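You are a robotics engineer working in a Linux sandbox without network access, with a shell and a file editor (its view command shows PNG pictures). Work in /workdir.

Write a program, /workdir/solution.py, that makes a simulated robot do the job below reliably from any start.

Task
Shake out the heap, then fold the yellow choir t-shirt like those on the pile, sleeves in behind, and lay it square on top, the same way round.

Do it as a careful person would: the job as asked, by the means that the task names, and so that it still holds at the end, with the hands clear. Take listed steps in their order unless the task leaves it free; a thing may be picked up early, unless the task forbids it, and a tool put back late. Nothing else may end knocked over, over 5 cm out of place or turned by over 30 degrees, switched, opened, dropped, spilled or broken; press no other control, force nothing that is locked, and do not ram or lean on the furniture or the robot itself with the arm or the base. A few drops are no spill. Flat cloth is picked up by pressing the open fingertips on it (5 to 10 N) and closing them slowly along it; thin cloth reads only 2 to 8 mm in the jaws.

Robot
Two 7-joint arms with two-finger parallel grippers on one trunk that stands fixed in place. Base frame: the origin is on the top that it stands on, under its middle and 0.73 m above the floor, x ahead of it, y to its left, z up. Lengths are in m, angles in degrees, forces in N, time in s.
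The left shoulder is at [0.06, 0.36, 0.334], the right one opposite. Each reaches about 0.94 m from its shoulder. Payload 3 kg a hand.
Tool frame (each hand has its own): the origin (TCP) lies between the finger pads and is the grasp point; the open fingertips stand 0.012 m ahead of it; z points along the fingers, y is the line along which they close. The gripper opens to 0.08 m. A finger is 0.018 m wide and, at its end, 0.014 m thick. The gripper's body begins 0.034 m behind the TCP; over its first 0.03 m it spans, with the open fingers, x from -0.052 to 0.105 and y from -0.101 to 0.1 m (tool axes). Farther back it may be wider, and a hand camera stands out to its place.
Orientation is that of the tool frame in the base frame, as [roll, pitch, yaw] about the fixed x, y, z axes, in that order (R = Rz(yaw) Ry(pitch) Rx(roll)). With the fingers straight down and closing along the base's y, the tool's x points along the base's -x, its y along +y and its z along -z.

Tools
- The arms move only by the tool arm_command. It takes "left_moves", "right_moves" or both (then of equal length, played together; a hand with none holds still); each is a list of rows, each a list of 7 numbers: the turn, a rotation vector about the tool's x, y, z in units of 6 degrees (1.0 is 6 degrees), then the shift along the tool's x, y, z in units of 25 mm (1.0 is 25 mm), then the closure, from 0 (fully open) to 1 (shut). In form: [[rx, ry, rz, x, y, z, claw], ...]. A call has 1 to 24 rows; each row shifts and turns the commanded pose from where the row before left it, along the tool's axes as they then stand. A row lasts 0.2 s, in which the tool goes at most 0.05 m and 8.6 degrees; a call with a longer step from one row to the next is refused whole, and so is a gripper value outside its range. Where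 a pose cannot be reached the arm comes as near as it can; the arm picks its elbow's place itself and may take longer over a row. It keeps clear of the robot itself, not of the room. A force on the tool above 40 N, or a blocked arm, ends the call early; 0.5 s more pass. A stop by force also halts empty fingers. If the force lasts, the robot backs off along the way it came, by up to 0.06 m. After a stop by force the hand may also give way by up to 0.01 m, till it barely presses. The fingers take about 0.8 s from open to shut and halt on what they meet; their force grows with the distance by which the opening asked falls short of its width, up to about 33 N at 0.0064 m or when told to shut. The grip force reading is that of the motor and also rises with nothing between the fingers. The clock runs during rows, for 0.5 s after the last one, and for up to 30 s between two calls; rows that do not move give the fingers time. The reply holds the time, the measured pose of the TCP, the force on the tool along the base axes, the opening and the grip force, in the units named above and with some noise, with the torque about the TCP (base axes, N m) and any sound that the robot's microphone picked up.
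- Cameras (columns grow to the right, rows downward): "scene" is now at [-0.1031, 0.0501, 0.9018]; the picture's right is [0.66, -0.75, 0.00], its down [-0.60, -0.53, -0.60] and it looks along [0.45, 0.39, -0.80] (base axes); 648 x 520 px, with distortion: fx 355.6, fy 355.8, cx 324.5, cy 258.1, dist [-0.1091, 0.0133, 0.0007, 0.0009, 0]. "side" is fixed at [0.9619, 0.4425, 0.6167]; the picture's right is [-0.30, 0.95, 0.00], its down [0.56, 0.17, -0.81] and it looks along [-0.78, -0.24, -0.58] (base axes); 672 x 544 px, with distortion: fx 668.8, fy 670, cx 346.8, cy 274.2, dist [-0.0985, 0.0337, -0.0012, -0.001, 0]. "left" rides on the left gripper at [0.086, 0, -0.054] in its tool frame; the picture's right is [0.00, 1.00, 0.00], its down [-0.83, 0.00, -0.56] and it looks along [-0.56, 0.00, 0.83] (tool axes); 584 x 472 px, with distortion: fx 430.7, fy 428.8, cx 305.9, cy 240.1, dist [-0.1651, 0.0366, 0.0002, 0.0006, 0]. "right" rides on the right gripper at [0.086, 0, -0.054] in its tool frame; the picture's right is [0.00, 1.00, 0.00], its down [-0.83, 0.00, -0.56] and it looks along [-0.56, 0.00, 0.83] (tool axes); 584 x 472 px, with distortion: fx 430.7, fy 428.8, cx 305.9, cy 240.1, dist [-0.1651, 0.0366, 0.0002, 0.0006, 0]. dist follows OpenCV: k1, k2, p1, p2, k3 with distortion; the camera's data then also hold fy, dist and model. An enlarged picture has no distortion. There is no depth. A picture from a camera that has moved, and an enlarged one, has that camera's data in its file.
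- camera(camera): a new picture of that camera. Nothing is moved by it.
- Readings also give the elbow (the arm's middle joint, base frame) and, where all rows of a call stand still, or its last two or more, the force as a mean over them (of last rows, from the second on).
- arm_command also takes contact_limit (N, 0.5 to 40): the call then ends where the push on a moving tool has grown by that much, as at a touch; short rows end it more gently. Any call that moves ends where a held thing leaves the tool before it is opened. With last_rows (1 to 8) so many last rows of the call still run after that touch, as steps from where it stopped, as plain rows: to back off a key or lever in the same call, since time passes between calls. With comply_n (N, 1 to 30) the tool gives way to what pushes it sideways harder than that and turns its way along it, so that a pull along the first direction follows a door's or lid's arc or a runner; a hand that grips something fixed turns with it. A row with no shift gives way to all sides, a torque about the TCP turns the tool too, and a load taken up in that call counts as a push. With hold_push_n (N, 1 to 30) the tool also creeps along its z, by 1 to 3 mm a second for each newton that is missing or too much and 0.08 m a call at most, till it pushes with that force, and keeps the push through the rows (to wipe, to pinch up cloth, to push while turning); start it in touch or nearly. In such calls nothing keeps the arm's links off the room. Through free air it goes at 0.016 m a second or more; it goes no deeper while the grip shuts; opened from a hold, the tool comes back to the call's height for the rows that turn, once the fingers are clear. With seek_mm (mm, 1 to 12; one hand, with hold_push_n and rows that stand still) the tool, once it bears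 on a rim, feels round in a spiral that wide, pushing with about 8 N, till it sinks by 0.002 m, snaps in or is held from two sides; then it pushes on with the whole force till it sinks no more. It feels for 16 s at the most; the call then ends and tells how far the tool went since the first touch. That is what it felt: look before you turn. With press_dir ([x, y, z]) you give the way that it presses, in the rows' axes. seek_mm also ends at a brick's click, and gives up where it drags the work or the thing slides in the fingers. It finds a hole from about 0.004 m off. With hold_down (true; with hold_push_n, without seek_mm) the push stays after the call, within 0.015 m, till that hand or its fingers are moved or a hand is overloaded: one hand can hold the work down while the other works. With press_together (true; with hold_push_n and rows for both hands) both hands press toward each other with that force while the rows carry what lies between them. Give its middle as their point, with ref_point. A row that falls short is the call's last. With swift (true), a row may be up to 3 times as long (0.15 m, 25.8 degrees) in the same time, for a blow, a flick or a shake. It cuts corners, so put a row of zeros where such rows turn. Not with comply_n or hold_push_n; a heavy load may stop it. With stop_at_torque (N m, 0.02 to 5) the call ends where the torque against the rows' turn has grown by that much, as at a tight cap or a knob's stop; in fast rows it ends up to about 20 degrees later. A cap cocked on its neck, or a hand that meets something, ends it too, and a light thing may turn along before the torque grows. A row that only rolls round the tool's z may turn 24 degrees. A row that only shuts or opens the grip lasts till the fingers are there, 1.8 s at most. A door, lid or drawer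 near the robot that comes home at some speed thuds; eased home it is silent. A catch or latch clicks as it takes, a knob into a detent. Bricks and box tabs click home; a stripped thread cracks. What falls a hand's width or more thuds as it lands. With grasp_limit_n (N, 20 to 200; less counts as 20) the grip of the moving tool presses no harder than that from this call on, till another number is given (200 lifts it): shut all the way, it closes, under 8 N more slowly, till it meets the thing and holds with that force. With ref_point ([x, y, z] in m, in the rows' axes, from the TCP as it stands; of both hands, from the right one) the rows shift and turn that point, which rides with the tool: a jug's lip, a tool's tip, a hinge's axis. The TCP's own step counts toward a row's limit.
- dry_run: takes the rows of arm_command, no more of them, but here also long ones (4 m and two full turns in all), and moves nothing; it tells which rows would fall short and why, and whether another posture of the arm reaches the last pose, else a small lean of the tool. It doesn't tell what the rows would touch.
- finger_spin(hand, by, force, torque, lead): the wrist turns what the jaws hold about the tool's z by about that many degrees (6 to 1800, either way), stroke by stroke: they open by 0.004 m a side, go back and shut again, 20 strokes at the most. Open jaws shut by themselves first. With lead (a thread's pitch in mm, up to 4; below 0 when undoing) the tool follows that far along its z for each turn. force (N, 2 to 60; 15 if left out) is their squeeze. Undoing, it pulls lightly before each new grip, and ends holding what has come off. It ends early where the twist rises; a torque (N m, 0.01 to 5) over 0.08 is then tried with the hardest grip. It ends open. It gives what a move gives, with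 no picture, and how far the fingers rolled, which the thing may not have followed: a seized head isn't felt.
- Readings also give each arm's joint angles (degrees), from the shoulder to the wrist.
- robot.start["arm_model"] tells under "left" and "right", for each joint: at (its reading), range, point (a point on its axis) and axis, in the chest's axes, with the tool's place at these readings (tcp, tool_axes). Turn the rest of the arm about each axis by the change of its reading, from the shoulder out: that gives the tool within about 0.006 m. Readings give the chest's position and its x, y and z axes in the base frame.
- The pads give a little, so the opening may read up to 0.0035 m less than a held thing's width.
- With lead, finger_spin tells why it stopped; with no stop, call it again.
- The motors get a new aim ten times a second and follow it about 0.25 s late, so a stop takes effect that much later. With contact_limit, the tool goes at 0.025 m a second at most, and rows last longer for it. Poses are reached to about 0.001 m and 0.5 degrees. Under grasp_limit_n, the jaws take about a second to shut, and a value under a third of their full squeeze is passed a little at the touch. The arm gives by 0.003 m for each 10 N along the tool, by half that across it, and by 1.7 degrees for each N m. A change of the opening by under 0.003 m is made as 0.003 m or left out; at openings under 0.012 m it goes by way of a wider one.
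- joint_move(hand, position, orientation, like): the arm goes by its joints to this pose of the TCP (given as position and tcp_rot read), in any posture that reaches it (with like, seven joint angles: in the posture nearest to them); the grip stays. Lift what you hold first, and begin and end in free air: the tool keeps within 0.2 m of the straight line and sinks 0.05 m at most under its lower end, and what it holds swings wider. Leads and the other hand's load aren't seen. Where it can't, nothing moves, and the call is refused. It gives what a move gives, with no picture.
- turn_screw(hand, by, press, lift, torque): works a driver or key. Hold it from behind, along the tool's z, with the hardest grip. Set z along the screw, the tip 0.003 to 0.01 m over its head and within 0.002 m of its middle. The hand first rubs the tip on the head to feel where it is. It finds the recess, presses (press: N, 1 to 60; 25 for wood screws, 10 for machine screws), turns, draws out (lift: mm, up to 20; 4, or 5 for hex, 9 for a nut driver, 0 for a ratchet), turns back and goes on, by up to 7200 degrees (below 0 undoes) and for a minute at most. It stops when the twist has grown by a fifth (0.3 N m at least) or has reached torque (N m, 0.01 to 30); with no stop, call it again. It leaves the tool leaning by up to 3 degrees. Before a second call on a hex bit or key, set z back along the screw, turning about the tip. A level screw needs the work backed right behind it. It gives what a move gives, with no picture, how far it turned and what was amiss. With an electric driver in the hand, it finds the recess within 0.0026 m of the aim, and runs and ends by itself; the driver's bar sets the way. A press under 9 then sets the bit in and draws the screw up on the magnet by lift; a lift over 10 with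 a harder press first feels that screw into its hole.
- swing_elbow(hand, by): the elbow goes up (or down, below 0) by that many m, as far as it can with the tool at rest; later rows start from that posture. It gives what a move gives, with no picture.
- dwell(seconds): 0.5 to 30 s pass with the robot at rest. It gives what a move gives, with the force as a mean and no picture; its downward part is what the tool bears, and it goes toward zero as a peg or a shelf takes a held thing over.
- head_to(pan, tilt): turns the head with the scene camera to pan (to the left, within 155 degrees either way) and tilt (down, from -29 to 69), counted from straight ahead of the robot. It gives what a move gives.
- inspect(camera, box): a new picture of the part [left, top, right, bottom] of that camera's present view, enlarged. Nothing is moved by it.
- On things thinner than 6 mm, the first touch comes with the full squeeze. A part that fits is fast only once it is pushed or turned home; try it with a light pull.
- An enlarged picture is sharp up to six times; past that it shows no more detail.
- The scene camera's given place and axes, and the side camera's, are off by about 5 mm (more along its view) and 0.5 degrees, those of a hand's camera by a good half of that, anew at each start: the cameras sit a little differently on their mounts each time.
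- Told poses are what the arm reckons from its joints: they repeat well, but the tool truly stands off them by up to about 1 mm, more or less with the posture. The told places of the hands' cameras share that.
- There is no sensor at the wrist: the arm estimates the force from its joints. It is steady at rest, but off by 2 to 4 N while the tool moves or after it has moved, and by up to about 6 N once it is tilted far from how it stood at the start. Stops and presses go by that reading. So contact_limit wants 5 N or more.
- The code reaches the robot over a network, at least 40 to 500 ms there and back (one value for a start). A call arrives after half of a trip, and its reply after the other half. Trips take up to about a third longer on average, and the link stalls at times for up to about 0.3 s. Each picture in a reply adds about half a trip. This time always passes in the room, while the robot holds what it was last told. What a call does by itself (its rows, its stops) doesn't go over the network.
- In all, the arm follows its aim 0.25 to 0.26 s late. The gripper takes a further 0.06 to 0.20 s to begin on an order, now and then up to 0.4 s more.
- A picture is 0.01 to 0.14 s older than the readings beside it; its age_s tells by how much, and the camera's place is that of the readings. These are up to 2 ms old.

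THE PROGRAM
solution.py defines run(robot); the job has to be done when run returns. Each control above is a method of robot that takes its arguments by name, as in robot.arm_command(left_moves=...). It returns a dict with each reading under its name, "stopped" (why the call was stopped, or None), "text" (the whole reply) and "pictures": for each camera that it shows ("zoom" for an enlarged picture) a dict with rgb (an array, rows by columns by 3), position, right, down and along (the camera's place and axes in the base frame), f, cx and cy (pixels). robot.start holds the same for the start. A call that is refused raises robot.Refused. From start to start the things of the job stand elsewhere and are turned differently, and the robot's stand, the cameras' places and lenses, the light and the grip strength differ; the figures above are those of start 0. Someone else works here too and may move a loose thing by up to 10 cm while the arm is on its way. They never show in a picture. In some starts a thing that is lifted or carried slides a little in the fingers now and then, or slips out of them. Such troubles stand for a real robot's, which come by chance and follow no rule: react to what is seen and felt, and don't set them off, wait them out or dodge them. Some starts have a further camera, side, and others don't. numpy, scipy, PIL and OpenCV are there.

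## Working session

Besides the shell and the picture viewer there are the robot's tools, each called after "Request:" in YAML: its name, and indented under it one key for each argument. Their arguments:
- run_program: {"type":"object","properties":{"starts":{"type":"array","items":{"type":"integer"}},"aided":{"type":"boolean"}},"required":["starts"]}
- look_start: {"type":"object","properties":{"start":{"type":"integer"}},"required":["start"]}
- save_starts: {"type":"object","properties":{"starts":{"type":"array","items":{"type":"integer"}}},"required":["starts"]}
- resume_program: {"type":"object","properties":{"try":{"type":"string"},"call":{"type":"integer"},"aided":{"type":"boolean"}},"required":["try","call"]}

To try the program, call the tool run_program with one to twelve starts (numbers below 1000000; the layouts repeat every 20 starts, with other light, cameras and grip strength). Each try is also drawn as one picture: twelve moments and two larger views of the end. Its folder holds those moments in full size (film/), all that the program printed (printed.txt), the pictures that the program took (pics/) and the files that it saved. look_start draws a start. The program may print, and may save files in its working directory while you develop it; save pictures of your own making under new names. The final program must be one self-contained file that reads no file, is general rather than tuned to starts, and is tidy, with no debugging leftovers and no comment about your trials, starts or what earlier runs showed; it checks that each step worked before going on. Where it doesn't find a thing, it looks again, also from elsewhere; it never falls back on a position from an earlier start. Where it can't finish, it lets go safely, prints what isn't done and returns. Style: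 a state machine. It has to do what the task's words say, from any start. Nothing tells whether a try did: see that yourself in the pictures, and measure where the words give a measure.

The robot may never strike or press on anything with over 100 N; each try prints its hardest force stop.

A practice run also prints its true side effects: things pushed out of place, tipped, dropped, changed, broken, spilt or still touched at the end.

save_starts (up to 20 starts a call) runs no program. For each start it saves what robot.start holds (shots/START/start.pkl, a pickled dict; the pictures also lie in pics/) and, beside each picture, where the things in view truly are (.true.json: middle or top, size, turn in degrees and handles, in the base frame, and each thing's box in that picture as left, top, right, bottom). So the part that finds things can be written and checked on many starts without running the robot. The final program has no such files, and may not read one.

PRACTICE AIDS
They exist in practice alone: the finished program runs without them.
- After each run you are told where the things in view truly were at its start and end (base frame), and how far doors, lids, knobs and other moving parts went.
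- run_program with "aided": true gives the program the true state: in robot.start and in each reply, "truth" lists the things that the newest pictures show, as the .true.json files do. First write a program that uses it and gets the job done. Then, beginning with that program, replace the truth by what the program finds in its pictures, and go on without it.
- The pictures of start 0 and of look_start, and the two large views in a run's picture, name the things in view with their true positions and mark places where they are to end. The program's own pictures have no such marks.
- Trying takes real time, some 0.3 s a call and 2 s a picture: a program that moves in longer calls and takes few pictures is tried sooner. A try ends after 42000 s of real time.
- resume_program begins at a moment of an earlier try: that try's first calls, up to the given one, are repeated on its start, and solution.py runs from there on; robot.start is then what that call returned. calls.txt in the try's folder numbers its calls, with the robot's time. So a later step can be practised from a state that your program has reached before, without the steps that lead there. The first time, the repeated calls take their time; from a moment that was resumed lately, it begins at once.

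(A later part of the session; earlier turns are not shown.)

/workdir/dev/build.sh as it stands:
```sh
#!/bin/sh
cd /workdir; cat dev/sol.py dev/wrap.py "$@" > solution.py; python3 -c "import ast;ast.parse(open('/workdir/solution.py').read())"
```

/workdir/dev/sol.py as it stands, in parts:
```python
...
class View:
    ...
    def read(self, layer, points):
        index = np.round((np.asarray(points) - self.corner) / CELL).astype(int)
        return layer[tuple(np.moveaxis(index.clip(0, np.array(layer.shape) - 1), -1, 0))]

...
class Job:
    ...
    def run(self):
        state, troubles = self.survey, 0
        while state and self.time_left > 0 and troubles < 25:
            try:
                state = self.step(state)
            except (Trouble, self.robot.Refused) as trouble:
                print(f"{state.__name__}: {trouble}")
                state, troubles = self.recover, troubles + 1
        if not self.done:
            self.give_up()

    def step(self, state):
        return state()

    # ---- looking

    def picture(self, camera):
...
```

```bash
cd /workdir && sed -n 830,1224p dev/sol.py
```

```text
        def both(*way):
            return {hand: [to((x, middle + side * width), z, yaw=YAW_MIDDLE[hand], lean=(0, 0))
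                           for x, z, width in way] for hand, side in zip(HANDS, (1, -1))}

        arms.move(BRISK, **both((0.5, 0.42, half - 0.02), (edge + 0.055, 0.42, half)))
        arms.shake(1)
        way = both((edge + 0.075, 0.13, half), (edge - 0.095, 0.09, half))
        arms.move(left=way[LEFT] + [to((0.2, middle + half - 0.07), 0.06)],
                  right=way[RIGHT] + [to((0.34, middle - half - 0.04), 0.07)])
        arms.let_go([LEFT])
        arms.park([LEFT])
        return self.choose_holds

    def choose_holds(self):
        """Adds a shoulder to the right hand's hold, where that is the hem corner below it."""
        arms = self.arms
        if not self.look():
            raise Trouble("the spread shirt is not to be seen")
        shoulders_show = self.fit_shirt() > 0.8 and self.view.area > 0.08
        if (shoulders_show and self.within_reach(self.face)
                or norm(self.shirt.local(arms.point(RIGHT)) - HEM_HOLD) > 0.11
                or self.seen(0.04, 0.18, -0.01, 0.08, band=0.014) < 0.6):
            arms.let_go([RIGHT])
            return self.assess
        pinch = self.shoulder_pinch()
        span = norm(np.r_[pinch.place, TOUCH_Z] - arms.point(RIGHT))
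        self.holds = {LEFT: SHOULDER_HOLD,
                      RIGHT: np.array([HEM_HOLD[0], SHOULDER_HOLD[1] + min(span, 0.38)])}
        self.pinch(left=pinch)
        return self.lay_by_side

    @property
    def face(self):
        """The side of the shirt, as the sign of u, that the left hand needs to lay it print up."""
        return 1 if self.print_up else -1

    def within_reach(self, side):
        """Whether the left hand can take that shoulder and the right hand the other one."""
        return abs(wrapped(heading(side * self.shirt.across) - 84)) < 100

    def fit_shirt(self):
        """Finds how the shirt lies; tells how well its collar and shoulders are seen."""
        view = self.view
        middle = view.points[view.cloth].mean(0)
        whole = view.fit(SHIRT, middle, 0, 180, 0.12)
        yokes = [view.fit(YOKE, whole.at(YOKE.middle), whole.angle, 10, 0.03),
                 view.fit(YOKE, middle, 0, 180, 0.22)]
        seen = [view.match(YOKE, yoke).mean() for yoke in yokes]
        best = int(seen[1] > seen[0] + 0.2)
        self.shirt = yokes[best] if seen[best] > 0.75 else whole
        chest = Frame(self.shirt.at((0, 0.14)), self.shirt.angle)
        self.print_up = print_place(view, chest, (0.08, 0.06)) is not None
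        return seen[best]

    def seen(self, u0, u1, v0, v1, band):
        """How well the cloth's edge follows a stretch of the shirt's outline."""
        u, v = SHIRT.rim.T
        stretch = (u >= u0) & (u <= u1) & (v >= v0) & (v <= v1)
        return float(self.view.match(SHIRT, self.shirt, band)[stretch].mean())

    def shoulder_pinch(self):
        shirt = self.shirt
        outward = unit(np.array([0.47, -0.88]) @ shirt.axes)
        place = self.view.edge(shirt.at(SHOULDER_HOLD), outward) - 0.01 * outward
        return Pinch(self.on_table(place, -shirt.across), closing_along(shirt.across, -90), -outward)

    def take_hem(self):
        """The right hand takes what is most like a hem corner."""
        view, shirt = self.view, self.shirt
        cloth = view.points[view.cloth]
        options = []
        for side in (-1, 1):
            corner = shirt.at((side * SIDE_U, HEM_V))
            outward = unit(np.array([side, 1]) @ shirt.axes)
            nearest = cloth[np.argmin(norm(cloth - corner))]
            tip, inward = view.tip(outward, nearest)
            if norm(tip - SHOULDER_OF[RIGHT]) > 0.25 and norm(tip - self.arms.point(RIGHT)[:2]) > 0.1:
                options.append((norm(tip - corner), tip, inward))
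        miss, tip, inward = min(options, key=lambda option: option[0], default=(1, None, None))
        if miss > 0.08:
            tip, inward = view.tip(unit(cloth.mean(0) - self.arms.point(RIGHT)[:2]))
        self.arms.move(right=[to(self.arms.point(RIGHT), max(self.arms.point(RIGHT)[2], 0.15))])
        self.pinch(right=corner_pinch(RIGHT, self.on_table(tip, inward), inward))
        return self.hang

    def lay_by_side(self):
        """Shakes the shirt by one side and lays it print up: outward, or inward, which turns it."""
        slant = self.print_up * (1.0 if self.lays else 0.45)
        arms, flat = self.arms, self.flat_frame(slant)

        def both(*way):
            return {hand: [to(flat.at((u + (u_hold - SHOULDER_HOLD[0]) * self.face, v_hold)),
                              z + (u_hold - SHOULDER_HOLD[0]) * (z > 0.1),
                              yaw=flat.angle + 90 + YAW_MIDDLE[hand], lean=(0, 0)) for u, z in way]
                    for hand, (u_hold, v_hold) in self.holds.items()}

        arms.move(BRISK, **both((0.06, 0.44)))
        if not self.lays:
            self.holds[RIGHT] = HEM_HOLD
            arms.move(right=both((0.06, 0.44))[RIGHT], contact_limit=6)
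            self.holds[RIGHT] = np.array([HEM_HOLD[0], flat.local(arms.point(RIGHT))[1] - 0.002])
        arms.shake(1)
        if self.print_up:
            end = 0.1 + 0.028 * slant
            arms.move(**both((-0.205, 0.40), (-0.19, 0.30), (end - 0.148, 0.17), (end, 0.028)))
        else:
            arms.move(**both((0.25, 0.42), (0.27, 0.14), (0.14, 0.08), (-0.112, 0.04)))
        arms.let_go(HANDS)
        return self.assess

    def take_shoulders(self):
        """Takes the shirt by both shoulders, unless the arms would be in each other's way there."""
        shirt = self.shirt
        left = self.face if self.within_reach(self.face) else -self.face
        line, neck = wrapped(heading(left * shirt.across), 90), shirt.at((0, 0.05))
        if (norm(neck - SHOULDER_OF[RIGHT]) < 0.38
                or neck[1] < np.interp(line, [-20, 70, 160, 184], [-0.1, -0.35, -0.35, -0.2])):
            return self.take_hem
        near = RIGHT if line < 90 else LEFT
        pinches = {}
        for hand, side, yaw, lean in zip(HANDS, (left, -left), (line - 180, line), parting(line)):
            outward = side * shirt.across
            rim = self.view.edge(shirt.at((side * 0.124, 0.049)), -shirt.along, 0.035)
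            twist = 0.3 * abs(line - 90) if hand == near else REST_TWIST[hand]
            pinches[hand] = Pinch(self.on_table(rim + 0.012 * shirt.along, -outward), yaw,
                                  shirt.along, lean=abs(lean) * outward, twist=twist)
        first = pinches[near]
        self.arms.transfer(near, to(first.place, HOVER_Z, yaw=first.yaw, lean=first.lean),
                           first.twist)
        self.pinch(**pinches)
        return self.lay_by_shoulders

    def carry(self, pace, span, way):
        """Moves both holds as one: each step gives their middle, height, line and wrists' leans."""
        ways = {LEFT: [], RIGHT: []}
        for middle, z, line, *leans in way:
            hands = Frame(middle, line)
            for hand, side, lean in zip(HANDS, (1, -1), leans or parting(line)):
                ways[hand].append(to(hands.at((0, side * span / 2)), z, yaw=line - 90 - 90 * side,
                                     lean=lean * hands.along))
        self.arms.move(pace, **ways)

    def lay_by_shoulders(self):
        """Draws the shirt's shoulders taut, shakes it by them and lays it out, hem first."""
        arms, flat = self.arms, self.flat_frame()
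        left, right = (arms.point(hand)[:2] for hand in HANDS)
        start, taken, high = (left + right) / 2, wrapped(heading(left - right), 90), (0.45, -0.15)
        self.carry(BRISK, norm(left - right), [
            (start + (high - start) * k, min(0.1 + 0.9 * k, 0.55), taken + (70 - taken) * k)
            for k in np.linspace(0, 1, 6)])
        left, right = (arms.point(hand) for hand in HANDS)
        arms.move(right=[{"point": left + 0.32 * unit(right - left)}], contact_limit=6)
        span = max(norm(left - arms.point(RIGHT)) - 0.03, norm(left - right) + 0.002)
        self.carry(STEADY, span, [(high, 0.55, 70)])
        arms.shake(2)
        flat = Frame(flat.at((0.4 * (span - 0.25), 0)), flat.angle)
        self.carry(STEADY, span, [
            (flat.at((0.03, 0.36)), 0.45, 45, 0, 12),
            (flat.at((0, 0.465)), 0.425, 26, 0, 17),
            (flat.at((0, 0.44)), 0.365, 26, 3, 14),
            (flat.at((0.015, 0.33)), 0.27, 28, 18, 5),
            (flat.at((0.012, 0.16)), 0.13, 24, 20, 3),
            (flat.at((0, 0.05)), 0.028, 13, 14, 0)])
        arms.let_go(HANDS)
        return self.assess

    def assess(self):
        """Looks at the shirt on the table and chooses how to go on."""
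        self.arms.park()
        if not self.look():
            return self.search
        view = self.view
        self.lays += 1
        if view.area < 0.04:
            return self.take_heap
        yoke = self.fit_shirt()
        if yoke < np.interp(view.area, [0.075, 0.085, 0.1, 0.11], [1, 0.75, 0.75, 0.55]):
            return self.take_hem if view.area > 0.055 else self.take_heap
        shirt, flat = self.shirt, self.flat_frame(0.5)
        if (yoke < 0.75 and not self.print_up or abs(wrapped(shirt.angle - flat.angle)) > 28
                or norm(shirt.at(SHIRT.middle) - flat.at(SHIRT.middle)) > 0.12
                or self.seen(-0.11, 0.07, 0.4, 0.5, band=0.035) < 0.75):
            return self.take_shoulders if self.lays < 4 else self.take_hem
        if self.print_up:
            chest, _ = self.square_to_edge(HEM_V)
            angle = np.clip(FLAT_ANGLE, chest.angle, chest.angle + 3)
            self.shirt = Frame(Frame(chest.origin, angle).at((0, -NOTES_V)), angle)
        near_clear, far_clear = self.chest_clear(SEAM)
        far_sleeve_out, far_side_out = self.covers(SLEEVE_ROOT, (0.116, FOLD_V))
        if (self.print_up and far_side_out and near_clear and far_clear
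                and self.lies_flat() and self.has_room()):
            return self.halve
        if self.lays < 6 and (far_sleeve_out or far_side_out and far_clear):
            return self.take_side
        return self.take_hem

    def chest_clear(self, seam):
        """For either side, whether no sleeve or deep fold lies across the chest."""
        sleeves_out = self.covers(SLEEVE_ROOT * (-1, 1), SLEEVE_ROOT)
        return [self.view.seam(self.shirt, side) < (DEEP_FOLD if out else seam)
                for side, out in zip((-1, 1), sleeves_out)]

    def covers(self, *places):
        return self.view.read(self.view.cloth, self.shirt.at(places))

    def square_to_edge(self, v):
        """The frame at the print that is square to the cloth's edge near v, and how far that is."""
        view = self.view
        chest, across = Frame(self.shirt.at((0, NOTES_V)), self.shirt.angle), np.linspace(-0.1, 0.06, 9)
        notes = print_place(view, chest, (0.2, 0.2))
        if notes is None:
            raise Trouble("the print does not show")
        chest = Frame(chest.at(notes), chest.angle)
        rim = [view.edge(chest.at((u, v - NOTES_V)), chest.along, 0.045) for u in across]
        slope, distance = np.polyfit(across, chest.local(rim)[:, 1], 1)
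        return Frame(chest.origin, chest.angle - np.degrees(np.arctan(slope))), distance

    def lies_flat(self):
        body = SHIRT.inside[(np.abs(SHIRT.inside[:, 0]) < 0.11) & (SHIRT.depth(SHIRT.inside) > 0.025)]
        body = self.shirt.at(body)
        near_side_out, sleeve_in_way = self.covers((-0.135, FOLD_V), (-0.195, FOLD_V))
        return (self.view.read(self.view.bare, body[body[:, 0] < self.table_edge - 0.01]).sum() <= 2
                and near_side_out and not sleeve_in_way
                and self.seen(-0.1, 0.07, 0.4, 0.5, band=0.024) > 0.8)

    def has_room(self):
        """Whether the arms can take the middle of the shirt's sides without crowding each other."""
        near, far = self.shirt.at([(-SIDE_U, FOLD_V), (SIDE_U, FOLD_V)])
        return (self.shirt.angle > FLAT_ANGLE - 1 and norm(near - SHOULDER_OF[RIGHT]) > 0.17
                and near[0] > 0.195 and far[0] < self.table_edge + 0.015)

    def take_side(self):
        """Takes the flat shirt again by its far shoulder and hem corner."""
        shirt = self.shirt
        outward = unit(shirt.across + shirt.along)
        tip, _ = self.view.tip(outward, shirt.at(HEM_HOLD), 0.14)
        if norm(tip - shirt.at(HEM_HOLD)) > 0.08:
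            return self.take_hem
        hem = Pinch(self.on_table(tip - 0.014 * outward, -shirt.across),
                    closing_along(shirt.across, 90), -outward)
        shoulder = self.shoulder_pinch()
        self.holds = {LEFT: shirt.local(shoulder.place), RIGHT: shirt.local(hem.place)}
        self.arms.transfer(RIGHT, to(hem.place, HOVER_Z, yaw=hem.yaw))
        self.pinch(left=shoulder, right=hem)
        return self.lay_by_side

    def halve(self):
        """Lifts the shirt by the middle of its sides and lays it down with its lower half behind."""
        arms, view, shirt = self.arms, self.view, self.shirt
        hem = np.mean([shirt.local(view.edge(shirt.at((u, HEM_V)), shirt.along))[1]
                       for u in (-0.1, -0.05, 0.0)])
        fold = 0.512 * hem
        pinches = {}
        for hand, side, yaw, slant in ((LEFT, 1, -180, 18), (RIGHT, -1, 0, 4)):
            outward = side * shirt.across
            place = view.edge(shirt.at((side * SIDE_U, fold)), outward, 0.05) - 0.011 * outward
            pinches[hand] = Pinch(self.on_table(place, -outward), closing_along(shirt.along, yaw),
                                  -outward, lean=slant * shirt.across)
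        self.pinch(**pinches)
        start = {hand: arms.point(hand)[:2] for hand in HANDS}
        half, middle = norm(start[LEFT] - start[RIGHT]) / 2, (start[LEFT] + start[RIGHT]) / 2
        end = np.array([self.table_edge - 0.05, min(-0.095, self.flat_frame().origin[1] - 0.135)])

        def both(*way):
            return {hand: [to(Frame(centre, angle).at((side * half, 0)), z, yaw=angle - side * 90,
                              lean=pinches[hand].lean * angle / shirt.angle)
                           for centre, angle, z in way] for hand, side in zip(HANDS, (1, -1))}

        back = end - (0.22, 0)
        turn = [(middle + (back - middle) * k ** 2, shirt.angle * (1 - k), min(0.1 + k, 0.25))
                for k in (0, 0.15, 0.35, 0.55, 0.78, 1)]
        arms.move(**both(*turn, (end - (0.21, 0), 0, 0.215), (end - (0.12, 0), 0, 0.15),
                         (end, 0, 0.028)))
        arms.let_go(HANDS)
        self.shirt = Frame(end - (fold, 0), 0)
        return self.take_fold

    def take_fold(self):
        """Checks the halved shirt and the pile, and pinches all layers at the side fold's ends."""
        self.arms.park()
        if not self.look(0.007):
            return self.search
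        length = self.fit_halved()
        view, shirt = self.view, self.shirt
        if abs(length - FOLD_V) > 0.023 or not all(self.chest_clear(1.45 * SEAM)):
            return self.take_heap
        pile, seen = find_pile(self.look_at_pile(PILE_TOP - 0.008), self.pile.origin,
                               self.pile.angle, 45, 0.12)
        if seen < 0.6:
            return self.survey
        self.pile = pile
        shoulder = shirt.local(view.edge(shirt.at((-0.1, 0.025)), -shirt.along))[1]
        self.holds = {LEFT: np.array([-FOLD_U, length - 0.016]),
                      RIGHT: np.array([-FOLD_U, np.clip(shoulder + 0.02, 0.036, 0.06)])}
        self.pinch(left=Pinch(shirt.at(self.holds[LEFT]), shirt.angle - 180, np.zeros(2), 0.056,
                              1.4 * LAYER, 25 * shirt.along),
                   right=Pinch(shirt.at(self.holds[RIGHT]), shirt.angle + 180, shirt.along, 0.05,
                               3 * LAYER, -4 * shirt.along))
        self.holds = {hand: hold - (0, length / 2 + 0.003) for hand, hold in self.holds.items()}
        return self.stack

    def fit_halved(self):
        """Finds the halved shirt by its print and its fold; tells how long it is."""
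        chest, fold = self.square_to_edge(FOLD_V)
        cloth = chest.local(self.view.points[self.view.cloth])
        collar = cloth[np.abs(cloth[:, 0]) < FOLD_U, 1].min()
        self.shirt = Frame(chest.at((0, collar)), chest.angle)
        return fold - collar

    def stack(self):
        """Lays the hanging shirt on the pile in an S, which folds both its sides behind."""
        arms, pile = self.arms, self.pile

        def both(*way, pull=0.0):
            ways = {LEFT: [], RIGHT: []}
            for u, z in way:
                share = np.interp(u, [-0.078, 0.083], [0, 1])
                leans = {LEFT: (26 + 3 * share, 10 * share),
                         RIGHT: (-14 + 10 * share, -8 - 18 * share)}
                for hand, side in zip(HANDS, (-1, 1)):
                    place = pile.at((u - pull * (hand == LEFT), self.holds[hand][1]))
                    ways[hand].append(to(place, PILE_TOP + z, yaw=pile.angle + side * 180,
                                         lean=leans[hand]))
            return ways

        arms.move(**{hand: [to(arms.point(hand), 0.38)] for hand in HANDS})
        arms.move(**both((-0.142, 0.33)))
        arms.move(SLOW, **both((-0.087, 0.23), (-0.022, 0.14), (0.028, 0.15), (0.086, 0.2)))
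        arms.move(SLOW, **both((0.053, 0.135), (-0.007, 0.088), (-0.079, 0.028), pull=0.007))
        arms.let_go(HANDS)
        arms.move(**both((-0.093, 0.1), pull=0.007))
        return self.pat

    def pat(self):
        """Presses down the corner at which the two folds cross."""
        arms, corner = self.arms, self.pile.at((0.062, 0.088))
        arms.park()
        arms.move(BRISK, left=[to(corner, PILE_TOP + 0.07, yaw=-90, lean=(0, 0), gap=0.014)])
        arms.move(left=[to(corner, PILE_TOP + 0.012)], contact_limit=8)
        arms.move(left=[to(corner, PILE_TOP + 0.1, gap=0.035)])
        return self.check

    def check(self):
        """Sees whether the shirt lies square on the pile, print up; else takes it off again."""
        view = self.look_at_pile(PILE_TOP + 0.005)
        view.keep_largest()
        over = np.abs(self.pile.local(view.points[view.cloth])) - PILE_HALF
        out = (over.max(1) > 0.018).sum() * CELL ** 2
        notes = print_place(view, self.pile, PILE_HALF)
        if out < 0.0001 and notes is not None and norm(notes - (0, 0.042)) < 0.025:
            self.arms.park([LEFT])
            self.done = True
            print("Done: the shirt lies folded on the pile.")
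            return None
        return self.take_off if self.time_left > 250 else None

    def take_off(self):
        """Lifts a badly laid shirt off the pile."""
        place = self.pile.at((0, 0.04))
        self.arms.move(BRISK, left=[to(place, 0.17, yaw=-90, lean=levelled(LEFT, place, -90))])
        if not self.grab(place, PILE_TOP + 0.06, PILE_TOP + 0.012):
            raise Trouble("the badly laid shirt was missed")
        self.arms.move(left=[to(place, 0.45, lean=(0, 0))])
        return self.hang

    def recover(self):
        """Goes on with the one hand that still carries the shirt, or puts it down and looks anew."""
        arms = self.arms
        if self.pile is None:
            return self.survey
        high = [hand for hand in sorted(arms.holding)
                if arms.point(hand)[2] > 0.1 and not arms.elbow_out(hand)]
        free = [hand for hand in HANDS if hand not in high[-1:]]
        arms.let_go(free)
        if not high:
            return self.assess
        arms.park(free)
        return self.hang

    def give_up(self):
        print("Not done: the shirt does not lie folded on the pile.")
        try:
            self.arms.let_go([hand for hand in HANDS if hand not in sorted(self.arms.holding)[:1]])
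            for hand in list(self.arms.holding):
                self.arms.park([other for other in HANDS if other != hand])
                self.arms.move(**{hand: [to((0.38, -0.15), z, lean=(0, 0)) for z in (0.5, 0.08)]})
                self.arms.let_go([hand])
            self.arms.park()
        except (Trouble, self.robot.Refused) as trouble:
            print(f"The hands could not be cleared: {trouble}")


def run(robot):
    Job(robot).run()
```

```bash
cd /workdir && ls runs/022_start21 | grep -v '^v[0-9]' | head -30 && head -c 1500 runs/022_start21/calls.txt && echo && ls runs/022_start21/pics | head -12 && cat runs/022_start21/pics/$(ls runs/022_start21/pics | grep json | sed -n 6p) | head -c 900; echo; cat dev/mrun.py | head -40; df -h /workdir | tail -1
```

```text
calls.pkl
calls.txt
film
film.png
log.txt
pics
printed.txt
s000_54_lay_by_shoulders_side.jpg
s001_88_pat_side.jpg
s002_94_check_side.jpg
solution.py
1 4.5 s joint_move
2 6.2 s head_to
3 7.4 s arm_command
4 7.6 s camera
5 8.8 s arm_command
6 9.9 s arm_command
7 11.8 s arm_command
8 12.9 s arm_command
9 15.5 s arm_command
10 18.5 s arm_command
11 20.7 s arm_command
12 20.9 s camera
13 24.8 s arm_command
14 25.9 s arm_command
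15 26.9 s arm_command
16 30.1 s joint_move
17 30.3 s inspect
18 32.6 s arm_command
19 32.8 s camera
20 34.3 s arm_command
21 36.8 s arm_command
22 39.0 s arm_command
23 41.3 s arm_command
24 41.5 s camera
25 46.4 s arm_command
26 46.5 s inspect
27 49.3 s arm_command
28 49.5 s camera
29 51.8 s arm_command
30 54.2 s arm_command
31 57.5 s arm_command
32 59.7 s arm_command
33 64.0 s arm_command
34 65.0 s arm_command
35 66.3 s arm_command
36 69.0 s joint_move
37 69.2 s inspect
38 70.6 s arm_command
39 71.7 s arm_command
40 73.2 s joint_move
41 73.3 s inspect
42 77.5 s joint_move
43 79.3 s arm_command
44 80.3 s joint_move
45 81.4 s joint_move
46 81.6 s camera
47 81.8 s camera
48 83.4 s arm_command
49 85.8 s arm_command
50 90.3 s arm_command
51 93.2 s arm_command
52 94.0 s arm_command
53 97.1 s arm_command
54 97.2 s camera
55 102.9 s arm_command
56 103.8 s arm_command
57 104.8 s arm_command
58 106.0 s arm_command
59 108.4 s joint_move
60 112.8 s joint_move
61 113.0 s inspect
62 115.5 s arm_command
63 117.5 s joint_move
64 117.6 s camera
65 117.9 s camera
66 120.1 s arm_command
67 122.6 s arm_command
68 128.1 s arm_command
69 129.1 s arm_command
70 130.2 s arm_command
71 132.1 s joint_move
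72 134.7 s joint_move
000_left.json
000_left.png
000_right.json
000_right.png
000_scene.json
000_scene.png
000_side.json
000_side.png
005_left.json
005_left.png
015_scene.json
015_scene.png
{"position": [-0.0869, 0.0001, 0.8984], "right": [0.0006, -1.0, 0.0], "down": [-0.8292, -0.0005, -0.559], "along": [0.559, 0.0004, -0.8292], "f": 315.6, "cx": 324.5, "cy": 258.1, "fy": 315.7, "dist": [-0.1091, 0.0133, 0.0007, 0.0009, 0], "model": "radial", "age_s": 0.036}
import sys,time,os,shutil,io,contextlib,importlib.util,traceback; os.environ['OPENBLAS_NUM_THREADS']='1'; sys.path.insert(0,'/workdir/dev')
from free import *
import cv2; cv2.setNumThreads(1)
def go(spec):
    n,seed,kw=spec; d=f'/tmp/m/r{n}_{seed}'; shutil.rmtree(d,ignore_errors=True); os.makedirs(d); os.chdir(d)
    sp=importlib.util.spec_from_file_location('sol','/workdir/solution.py'); sol=importlib.util.module_from_spec(sp); sp.loader.exec_module(sol)
    kw=dict(kw); sol.TIME_LIMIT=kw.pop('limit',300); flat=kw.pop('flat',None); m=Mock(n,seed,heap=flat is None,**kw)
    if flat is not None:
        ymax=min(0.03,m.pc[1]-0.16); m.c.flat([0.30-0.21*ymax,ymax],-80,up=bool(flat)); m.idle(0.5); sol.DevJob.take_heap=lambda j,f=sol.DevJob.take_heap:f(j) if j.head else j.assess
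    m.begin(); t=time.time(); out=io.StringIO()
    say=m.say
    def say2(*a):
        k=len(m.warn); say(*a)
        if len(m.warn)>k: sol.log('   !!',*a)
    m.say=say2; step=sol.DevJob.step
    def step2(job,state):
        try: pickle.dump((m,{k:v for k,v in job.__dict__.items() if k in('head','shift','table_edge','print_up','relays','holds')},job.pile and (job.pile.origin,job.pile.angle),job.shirt and (job.shirt.origin,job.shirt.angle)),open(f's_{state.__name__}.pkl','wb')) if 0 else 0
        finally: return step(job,state)
    with contextlib.redirect_stdout(out):
        try: sol.run(m)
        except Exception: traceback.print_exc(file=out)
    m.mat=lambda u,v:Free.mat(m,u,v); sc=Free.score(m)
    for k,e in enumerate(([0,0,1.5],[0.7,-1,0.6])): cv2.imwrite(f'x{k} {sc if k==0 else ""}.png',m.view(v3(m.pc,0.05)+e,v3(m.pc,0.05),f=1300,w=310,h=310)[...,::-1])
    st=[l.split()[1] for l in open('log.txt') if l.startswith('==')]
    return f'--- {n},{seed} t={m.t:.0f} real={time.time()-t:.0f} {sc}\n'+' '.join(st)+'\n'+out.getvalue()[-1500:]
if __name__=='__main__':
    kw=eval(sys.argv[2]) if len(sys.argv)>2 else {}
    with Pool(2,maxtasksperchild=1) as p:
        for r in p.imap(go,[(n,s,kw) for n,s in eval(sys.argv[1])]): print(r,flush=True)
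/dev/vda        252G  3.9G   78G   5% /
```

```bash
cd /workdir && python3 - <<'E'
s=open('dev/sol.py').read()
old='''    def step(self, state):
        return state()
'''
new='''    def step(self, state):
        """Announces a state and runs it."""
        print(f"{self.arms.reading['time_s']:.0f} s: {state.__name__}")
        return state()
'''
assert old in s
s=s.replace(old,new)
s=s.replace('''print(f"{state.__name__}: {trouble}")''','''print(f"Trouble: {trouble}")''')
open('dev/sol.py','w').write(s)
E
sh dev/build.sh && timeout 560 python3 dev/mrun.py "[(8,0),(18,0)]" "dict(limit=200,flat=1)" 2>&1 | tail -20
```

```text
--- 8,0 t=222 real=112 L207 W231 e1,-382,-20,-340 c-367 h24
survey <lambda> assess take_side lay_by_side assess halve take_fold recover assess take_hem hang take_second_corner spread choose_holds assess take_shoulders lay_by_shoulders assess take_shoulders take_hem hang take_second_corner spread choose_holds assess take_shoulders take_hem
Trouble: the fingers found no hold
Not done: the shirt does not lie folded on the pile.

--- 18,0 t=217 real=108 L202 W211 e127,-352,100,-331 c-410 h26
survey <lambda> assess take_side lay_by_side assess halve take_fold recover assess take_hem hang take_second_corner spread choose_holds assess take_shoulders take_hem hang take_second_corner spread choose_holds assess take_hem hang take_second_corner spread
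   !! t=0.0 room/own left joint [1.000e-03 1.001e+00 9.900e-02] [0.33 0.48 0.29] [  7. -52. -30. 165. -26.  66.  -2.]
   !! t=71.6 arms meet  -0.0 (8, 9) [ 0.47 -0.17  0.01] [ 0.34 -0.18  0.02]
   !! t=73.7 arms meet  -0.001 (8, 9) [ 0.47 -0.17  0.01] [ 0.33 -0.18  0.01]
Trouble: the fingers found no hold
   !! t=78.0 arms meet  -0.002 (8, 9) [ 0.47 -0.17  0.06] [ 0.34 -0.18  0.08]
   !! t=79.2 arms meet joint -0.005 (8, 9) [ 0.47 -0.17  0.17] [ 0.34 -0.18  0.17]
Not done: the shirt does not lie folded on the pile.
```

```bash
cd /workdir && awk '/== take_fold/{p=1} /== recover/{if(p){exit}} p' /tmp/m/r8_0/log.txt | cut -c1-260; diff <(sed -n '/def press_and_close/,/# ---- states/p' dev/sol_022.py) <(sed -n '/def press_and_close/,/# ---- states/p' dev/sol.py); awk '/== take_fold/{p=1} /== stack/{if(p){exit}} p' runs/022_start21/log.txt | cut -c1-260
```

```text
== take_fold after #32 t=49.0 holding=[]
  #33 t=50.1 r=13 a | l2 [0.494, 0.039, 0.17] F[0, 0, 0.0] g35.0 e0.17,0.27 q3=-5 | r2 [0.494, -0.249, 0.17] F[0, 0, 0.0] g35.0 e0.14,-0.34 q3=-36
  #34 t=52.3 r=14 j | l0 [0.44, 0.27, 0.28] F[0, 0, 0.0] g35.0 e0.02,0.40 q3=-12
  #35 t=54.5 r=15 j | r0 [0.42, -0.55, 0.25] F[0, 0, 0.0] g35.0 e0.03,-0.39 q3=-22
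    look True area 0.074 edge 0.542 shift [0.0, 0.0] truth [[0.31200000643730164, -0.2409999966621399, 0.0010000000474974513], [0.2879999876022339, 0.054999999701976776, 0.0010000000474974513], [0.3869999945163727, 0.10300000011920929, 0.0020000000949949026], 
  #37 t=57.0 r=17 j | l0 [0.374, 0.182, 0.3] F[0, 0, 0.0] g35.0 e0.02,0.36 q3=13
    fit [0.334, 0.222] 8.5 match 0.878
    pinch left [0.49, -0.175] yaw -181.337
    pinch right [0.322, -0.171] yaw 178.663
  #39 t=59.1 r=18 a | l6 [0.49, -0.175, 0.11] F[0, 0, 0.0] g56.0 e0.30,0.18 q3=23 | r6 [0.322, -0.171, 0.11] F[0, 0, 0.0] g50.0 e0.09,-0.34 q3=0
  #40 t=61.3 r=19 j | l0 [0.49, -0.175, 0.11] F[0, 0, 0.0] g56.0 e0.28,0.16 q3=9
    offset [-0.004, 0.004] agree 0.984
    offset [-0.004, -0.004] agree 0.994
  #43 t=63.3 r=21 a | l4 [0.49, -0.175, 0.021] F[0, 0, 0.0] g56.0 e0.29,0.14 q3=8 | r4 [0.322, -0.171, 0.02] F[0, 0, 0.0] g50.0 e0.20,-0.26 q3=-9
  #44 t=66.4 r=22 a | l12 [0.49, -0.175, 0.018] F[0, 0, 16.4] g1.9 e0.29,0.14 q3=8 | r12 [0.322, -0.171, 0.015] F[0, 0, 8.5] g3.8 e0.20,-0.25 q3=-9
  #45 t=67.5 r=23 a | l2 [0.49, -0.175, 0.035] F[0, 0, 0.0] g70.0 e0.29,0.15 q3=8 | r2 [0.328, -0.172, 0.038] F[0, 0, 0.0] g64.0 e0.18,-0.28 q3=-7
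  #46 t=68.8 r=24 a | l3 [0.49, -0.175, 0.021] F[0, 0, 0.0] g70.0 e0.29,0.14 q3=8 | r3 [0.328, -0.171, 0.02] F[0, 0, 0.0] g64.0 e0.20,-0.26 q3=-11
  #47 t=72.1 r=26 a | l13 [0.489, -0.175, 0.018] F[0, 0, 16.4] g5.7 e0.29,0.14 q3=8 | r13 [0.327, -0.171, 0.015] F[0, 0, 8.9] g3.8 e0.20,-0.25 q3=-11
  #48 t=73.2 r=27 a | r2 [0.334, -0.172, 0.038] F[0, 0, 0.0] g70.0 e0.18,-0.27 q3=-10
  #49 t=74.5 r=28 a | r3 [0.334, -0.172, 0.02] F[0, 0, 0.0] g70.0 e0.20,-0.25 q3=-13
  #50 t=77.8 r=30 a | r13 [0.333, -0.172, 0.016] F[0, 0, 9.4] g5.7 e0.20,-0.25 q3=-13
  #51 t=78.9 r=31 a | r2 [0.34, -0.172, 0.038] F[0, 0, 0.0] g70.0 e0.18,-0.27 q3=-12
   TROUBLE Trouble('the fingers found no hold')
2c2
<         ways = {}
---
>         arms, ways, heights = self.arms, {}, {}
6,9c6,9
<             z = TOUCH_Z + 0.007 * np.sin(np.radians(tilt)) + 0.6 * (p.least - THINNEST)
<             ways[hand] = [to(p.place, 0.036, gap=p.gap, lean=lean), to(p.place, z + 0.004),
<                           to(p.place, z)]
<         self.arms.move(**ways)
---
>             heights[hand] = TOUCH_Z + 0.006 * np.sin(np.radians(tilt)) + 0.6 * (p.least - THINNEST)
>             ways[hand] = [to(p.place, 0.036, gap=p.gap, lean=lean),
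>                           to(p.place, heights[hand] + 0.004), to(p.place, heights[hand])]
>         arms.move(**ways)
11,12c11,18
<         shares = np.r_[1, 1, np.linspace(1, 0, rows + 1), 0, 0]
<         self.arms.jiggle({hand: p.gap * shares for hand, p in pinches.items()}, hold_push_n=7)
---
>         shares = np.r_[np.linspace(1, 0, rows + 1), 0, 0]
>         if any(norm(p.place - SHOULDER_OF[hand]) < STIFF_WITHIN and p.least <= THINNEST
>                for hand, p in pinches.items()):
>             arms.feel_down(heights)
>             arms.jiggle({hand: p.gap * shares for hand, p in pinches.items()})
>         else:
>             arms.jiggle({hand: p.gap * np.r_[1, 1, shares] for hand, p in pinches.items()},
>                         hold_push_n=7)
== take_fold after #69 t=129.1 holding=[]
  #70 t=130.2 r=2684 a | l2 [0.495, 0.043, 0.17] F[-0.1, 0.5, -1.1] g34.7 e0.18,0.28 q3=2 | r2 [0.497, -0.252, 0.17] F[0.5, 1.9, 0.8] g34.7 e0.14,-0.34 q3=-37
  #71 t=132.1 r=2689 j | l0 [0.44, 0.27, 0.28] F[2.0, -0.5, -0.7] g34.7 e0.02,0.39 q3=-9
  #72 t=134.7 r=2696 j | r0 [0.42, -0.551, 0.25] F[1.0, 0.4, 0.3] g34.7 e0.03,-0.39 q3=-22
    look True area 0.081 edge 0.544 shift [-0.003, 0.01]
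  #74 t=136.8 r=2702 j | l0 [0.388, 0.166, 0.299] F[-0.5, -0.3, -0.8] g34.7 e0.03,0.33 q3=25
    fit [0.352, 0.218] 8.0 match 1.0
    pinch left [0.502, -0.177] yaw -177.805
    pinch right [0.331, -0.183] yaw 182.195
  #76 t=139.2 r=2711 a | l6 [0.502, -0.177, 0.112] F[0.2, -0.4, 0.0] g56.6 e0.32,0.20 q3=33 | r6 [0.332, -0.182, 0.11] F[0.3, 1.3, 1.9] g49.9 e0.10,-0.34 q3=-5
  #77 t=140.4 r=2715 j | l0 [0.503, -0.177, 0.112] F[0.4, 0.3, 0.2] g56.6 e0.30,0.18 q3=21
    offset [-0.004, -0.002] agree 0.98
    offset [-0.004, -0.004] agree 0.978
  #80 t=142.3 r=2748 a | l4 [0.502, -0.177, 0.021] F[1.2, -0.4, -0.8] g56.6 e0.31,0.16 q3=20 | r4 [0.331, -0.183, 0.021] F[1.4, 0.6, 1.2] g49.9 e0.20,-0.26 q3=-7
  #81 t=145.4 r=2879 a | l12 [0.499, -0.177, 0.017] F[2.2, 0.0, 7.4] g8.2 e0.31,0.16 q3=20 | r12 [0.331, -0.183, 0.018] F[1.3, 1.3, 6.5] g7.4 e0.20,-0.26 q3=-7
```

```bash
cd /workdir && cp dev/sol.py dev/sol_025.py && cp dev/sol.py solution.py && python3 -c "import solution" && awk 'length>102' solution.py | wc -l
```

```text
2
```

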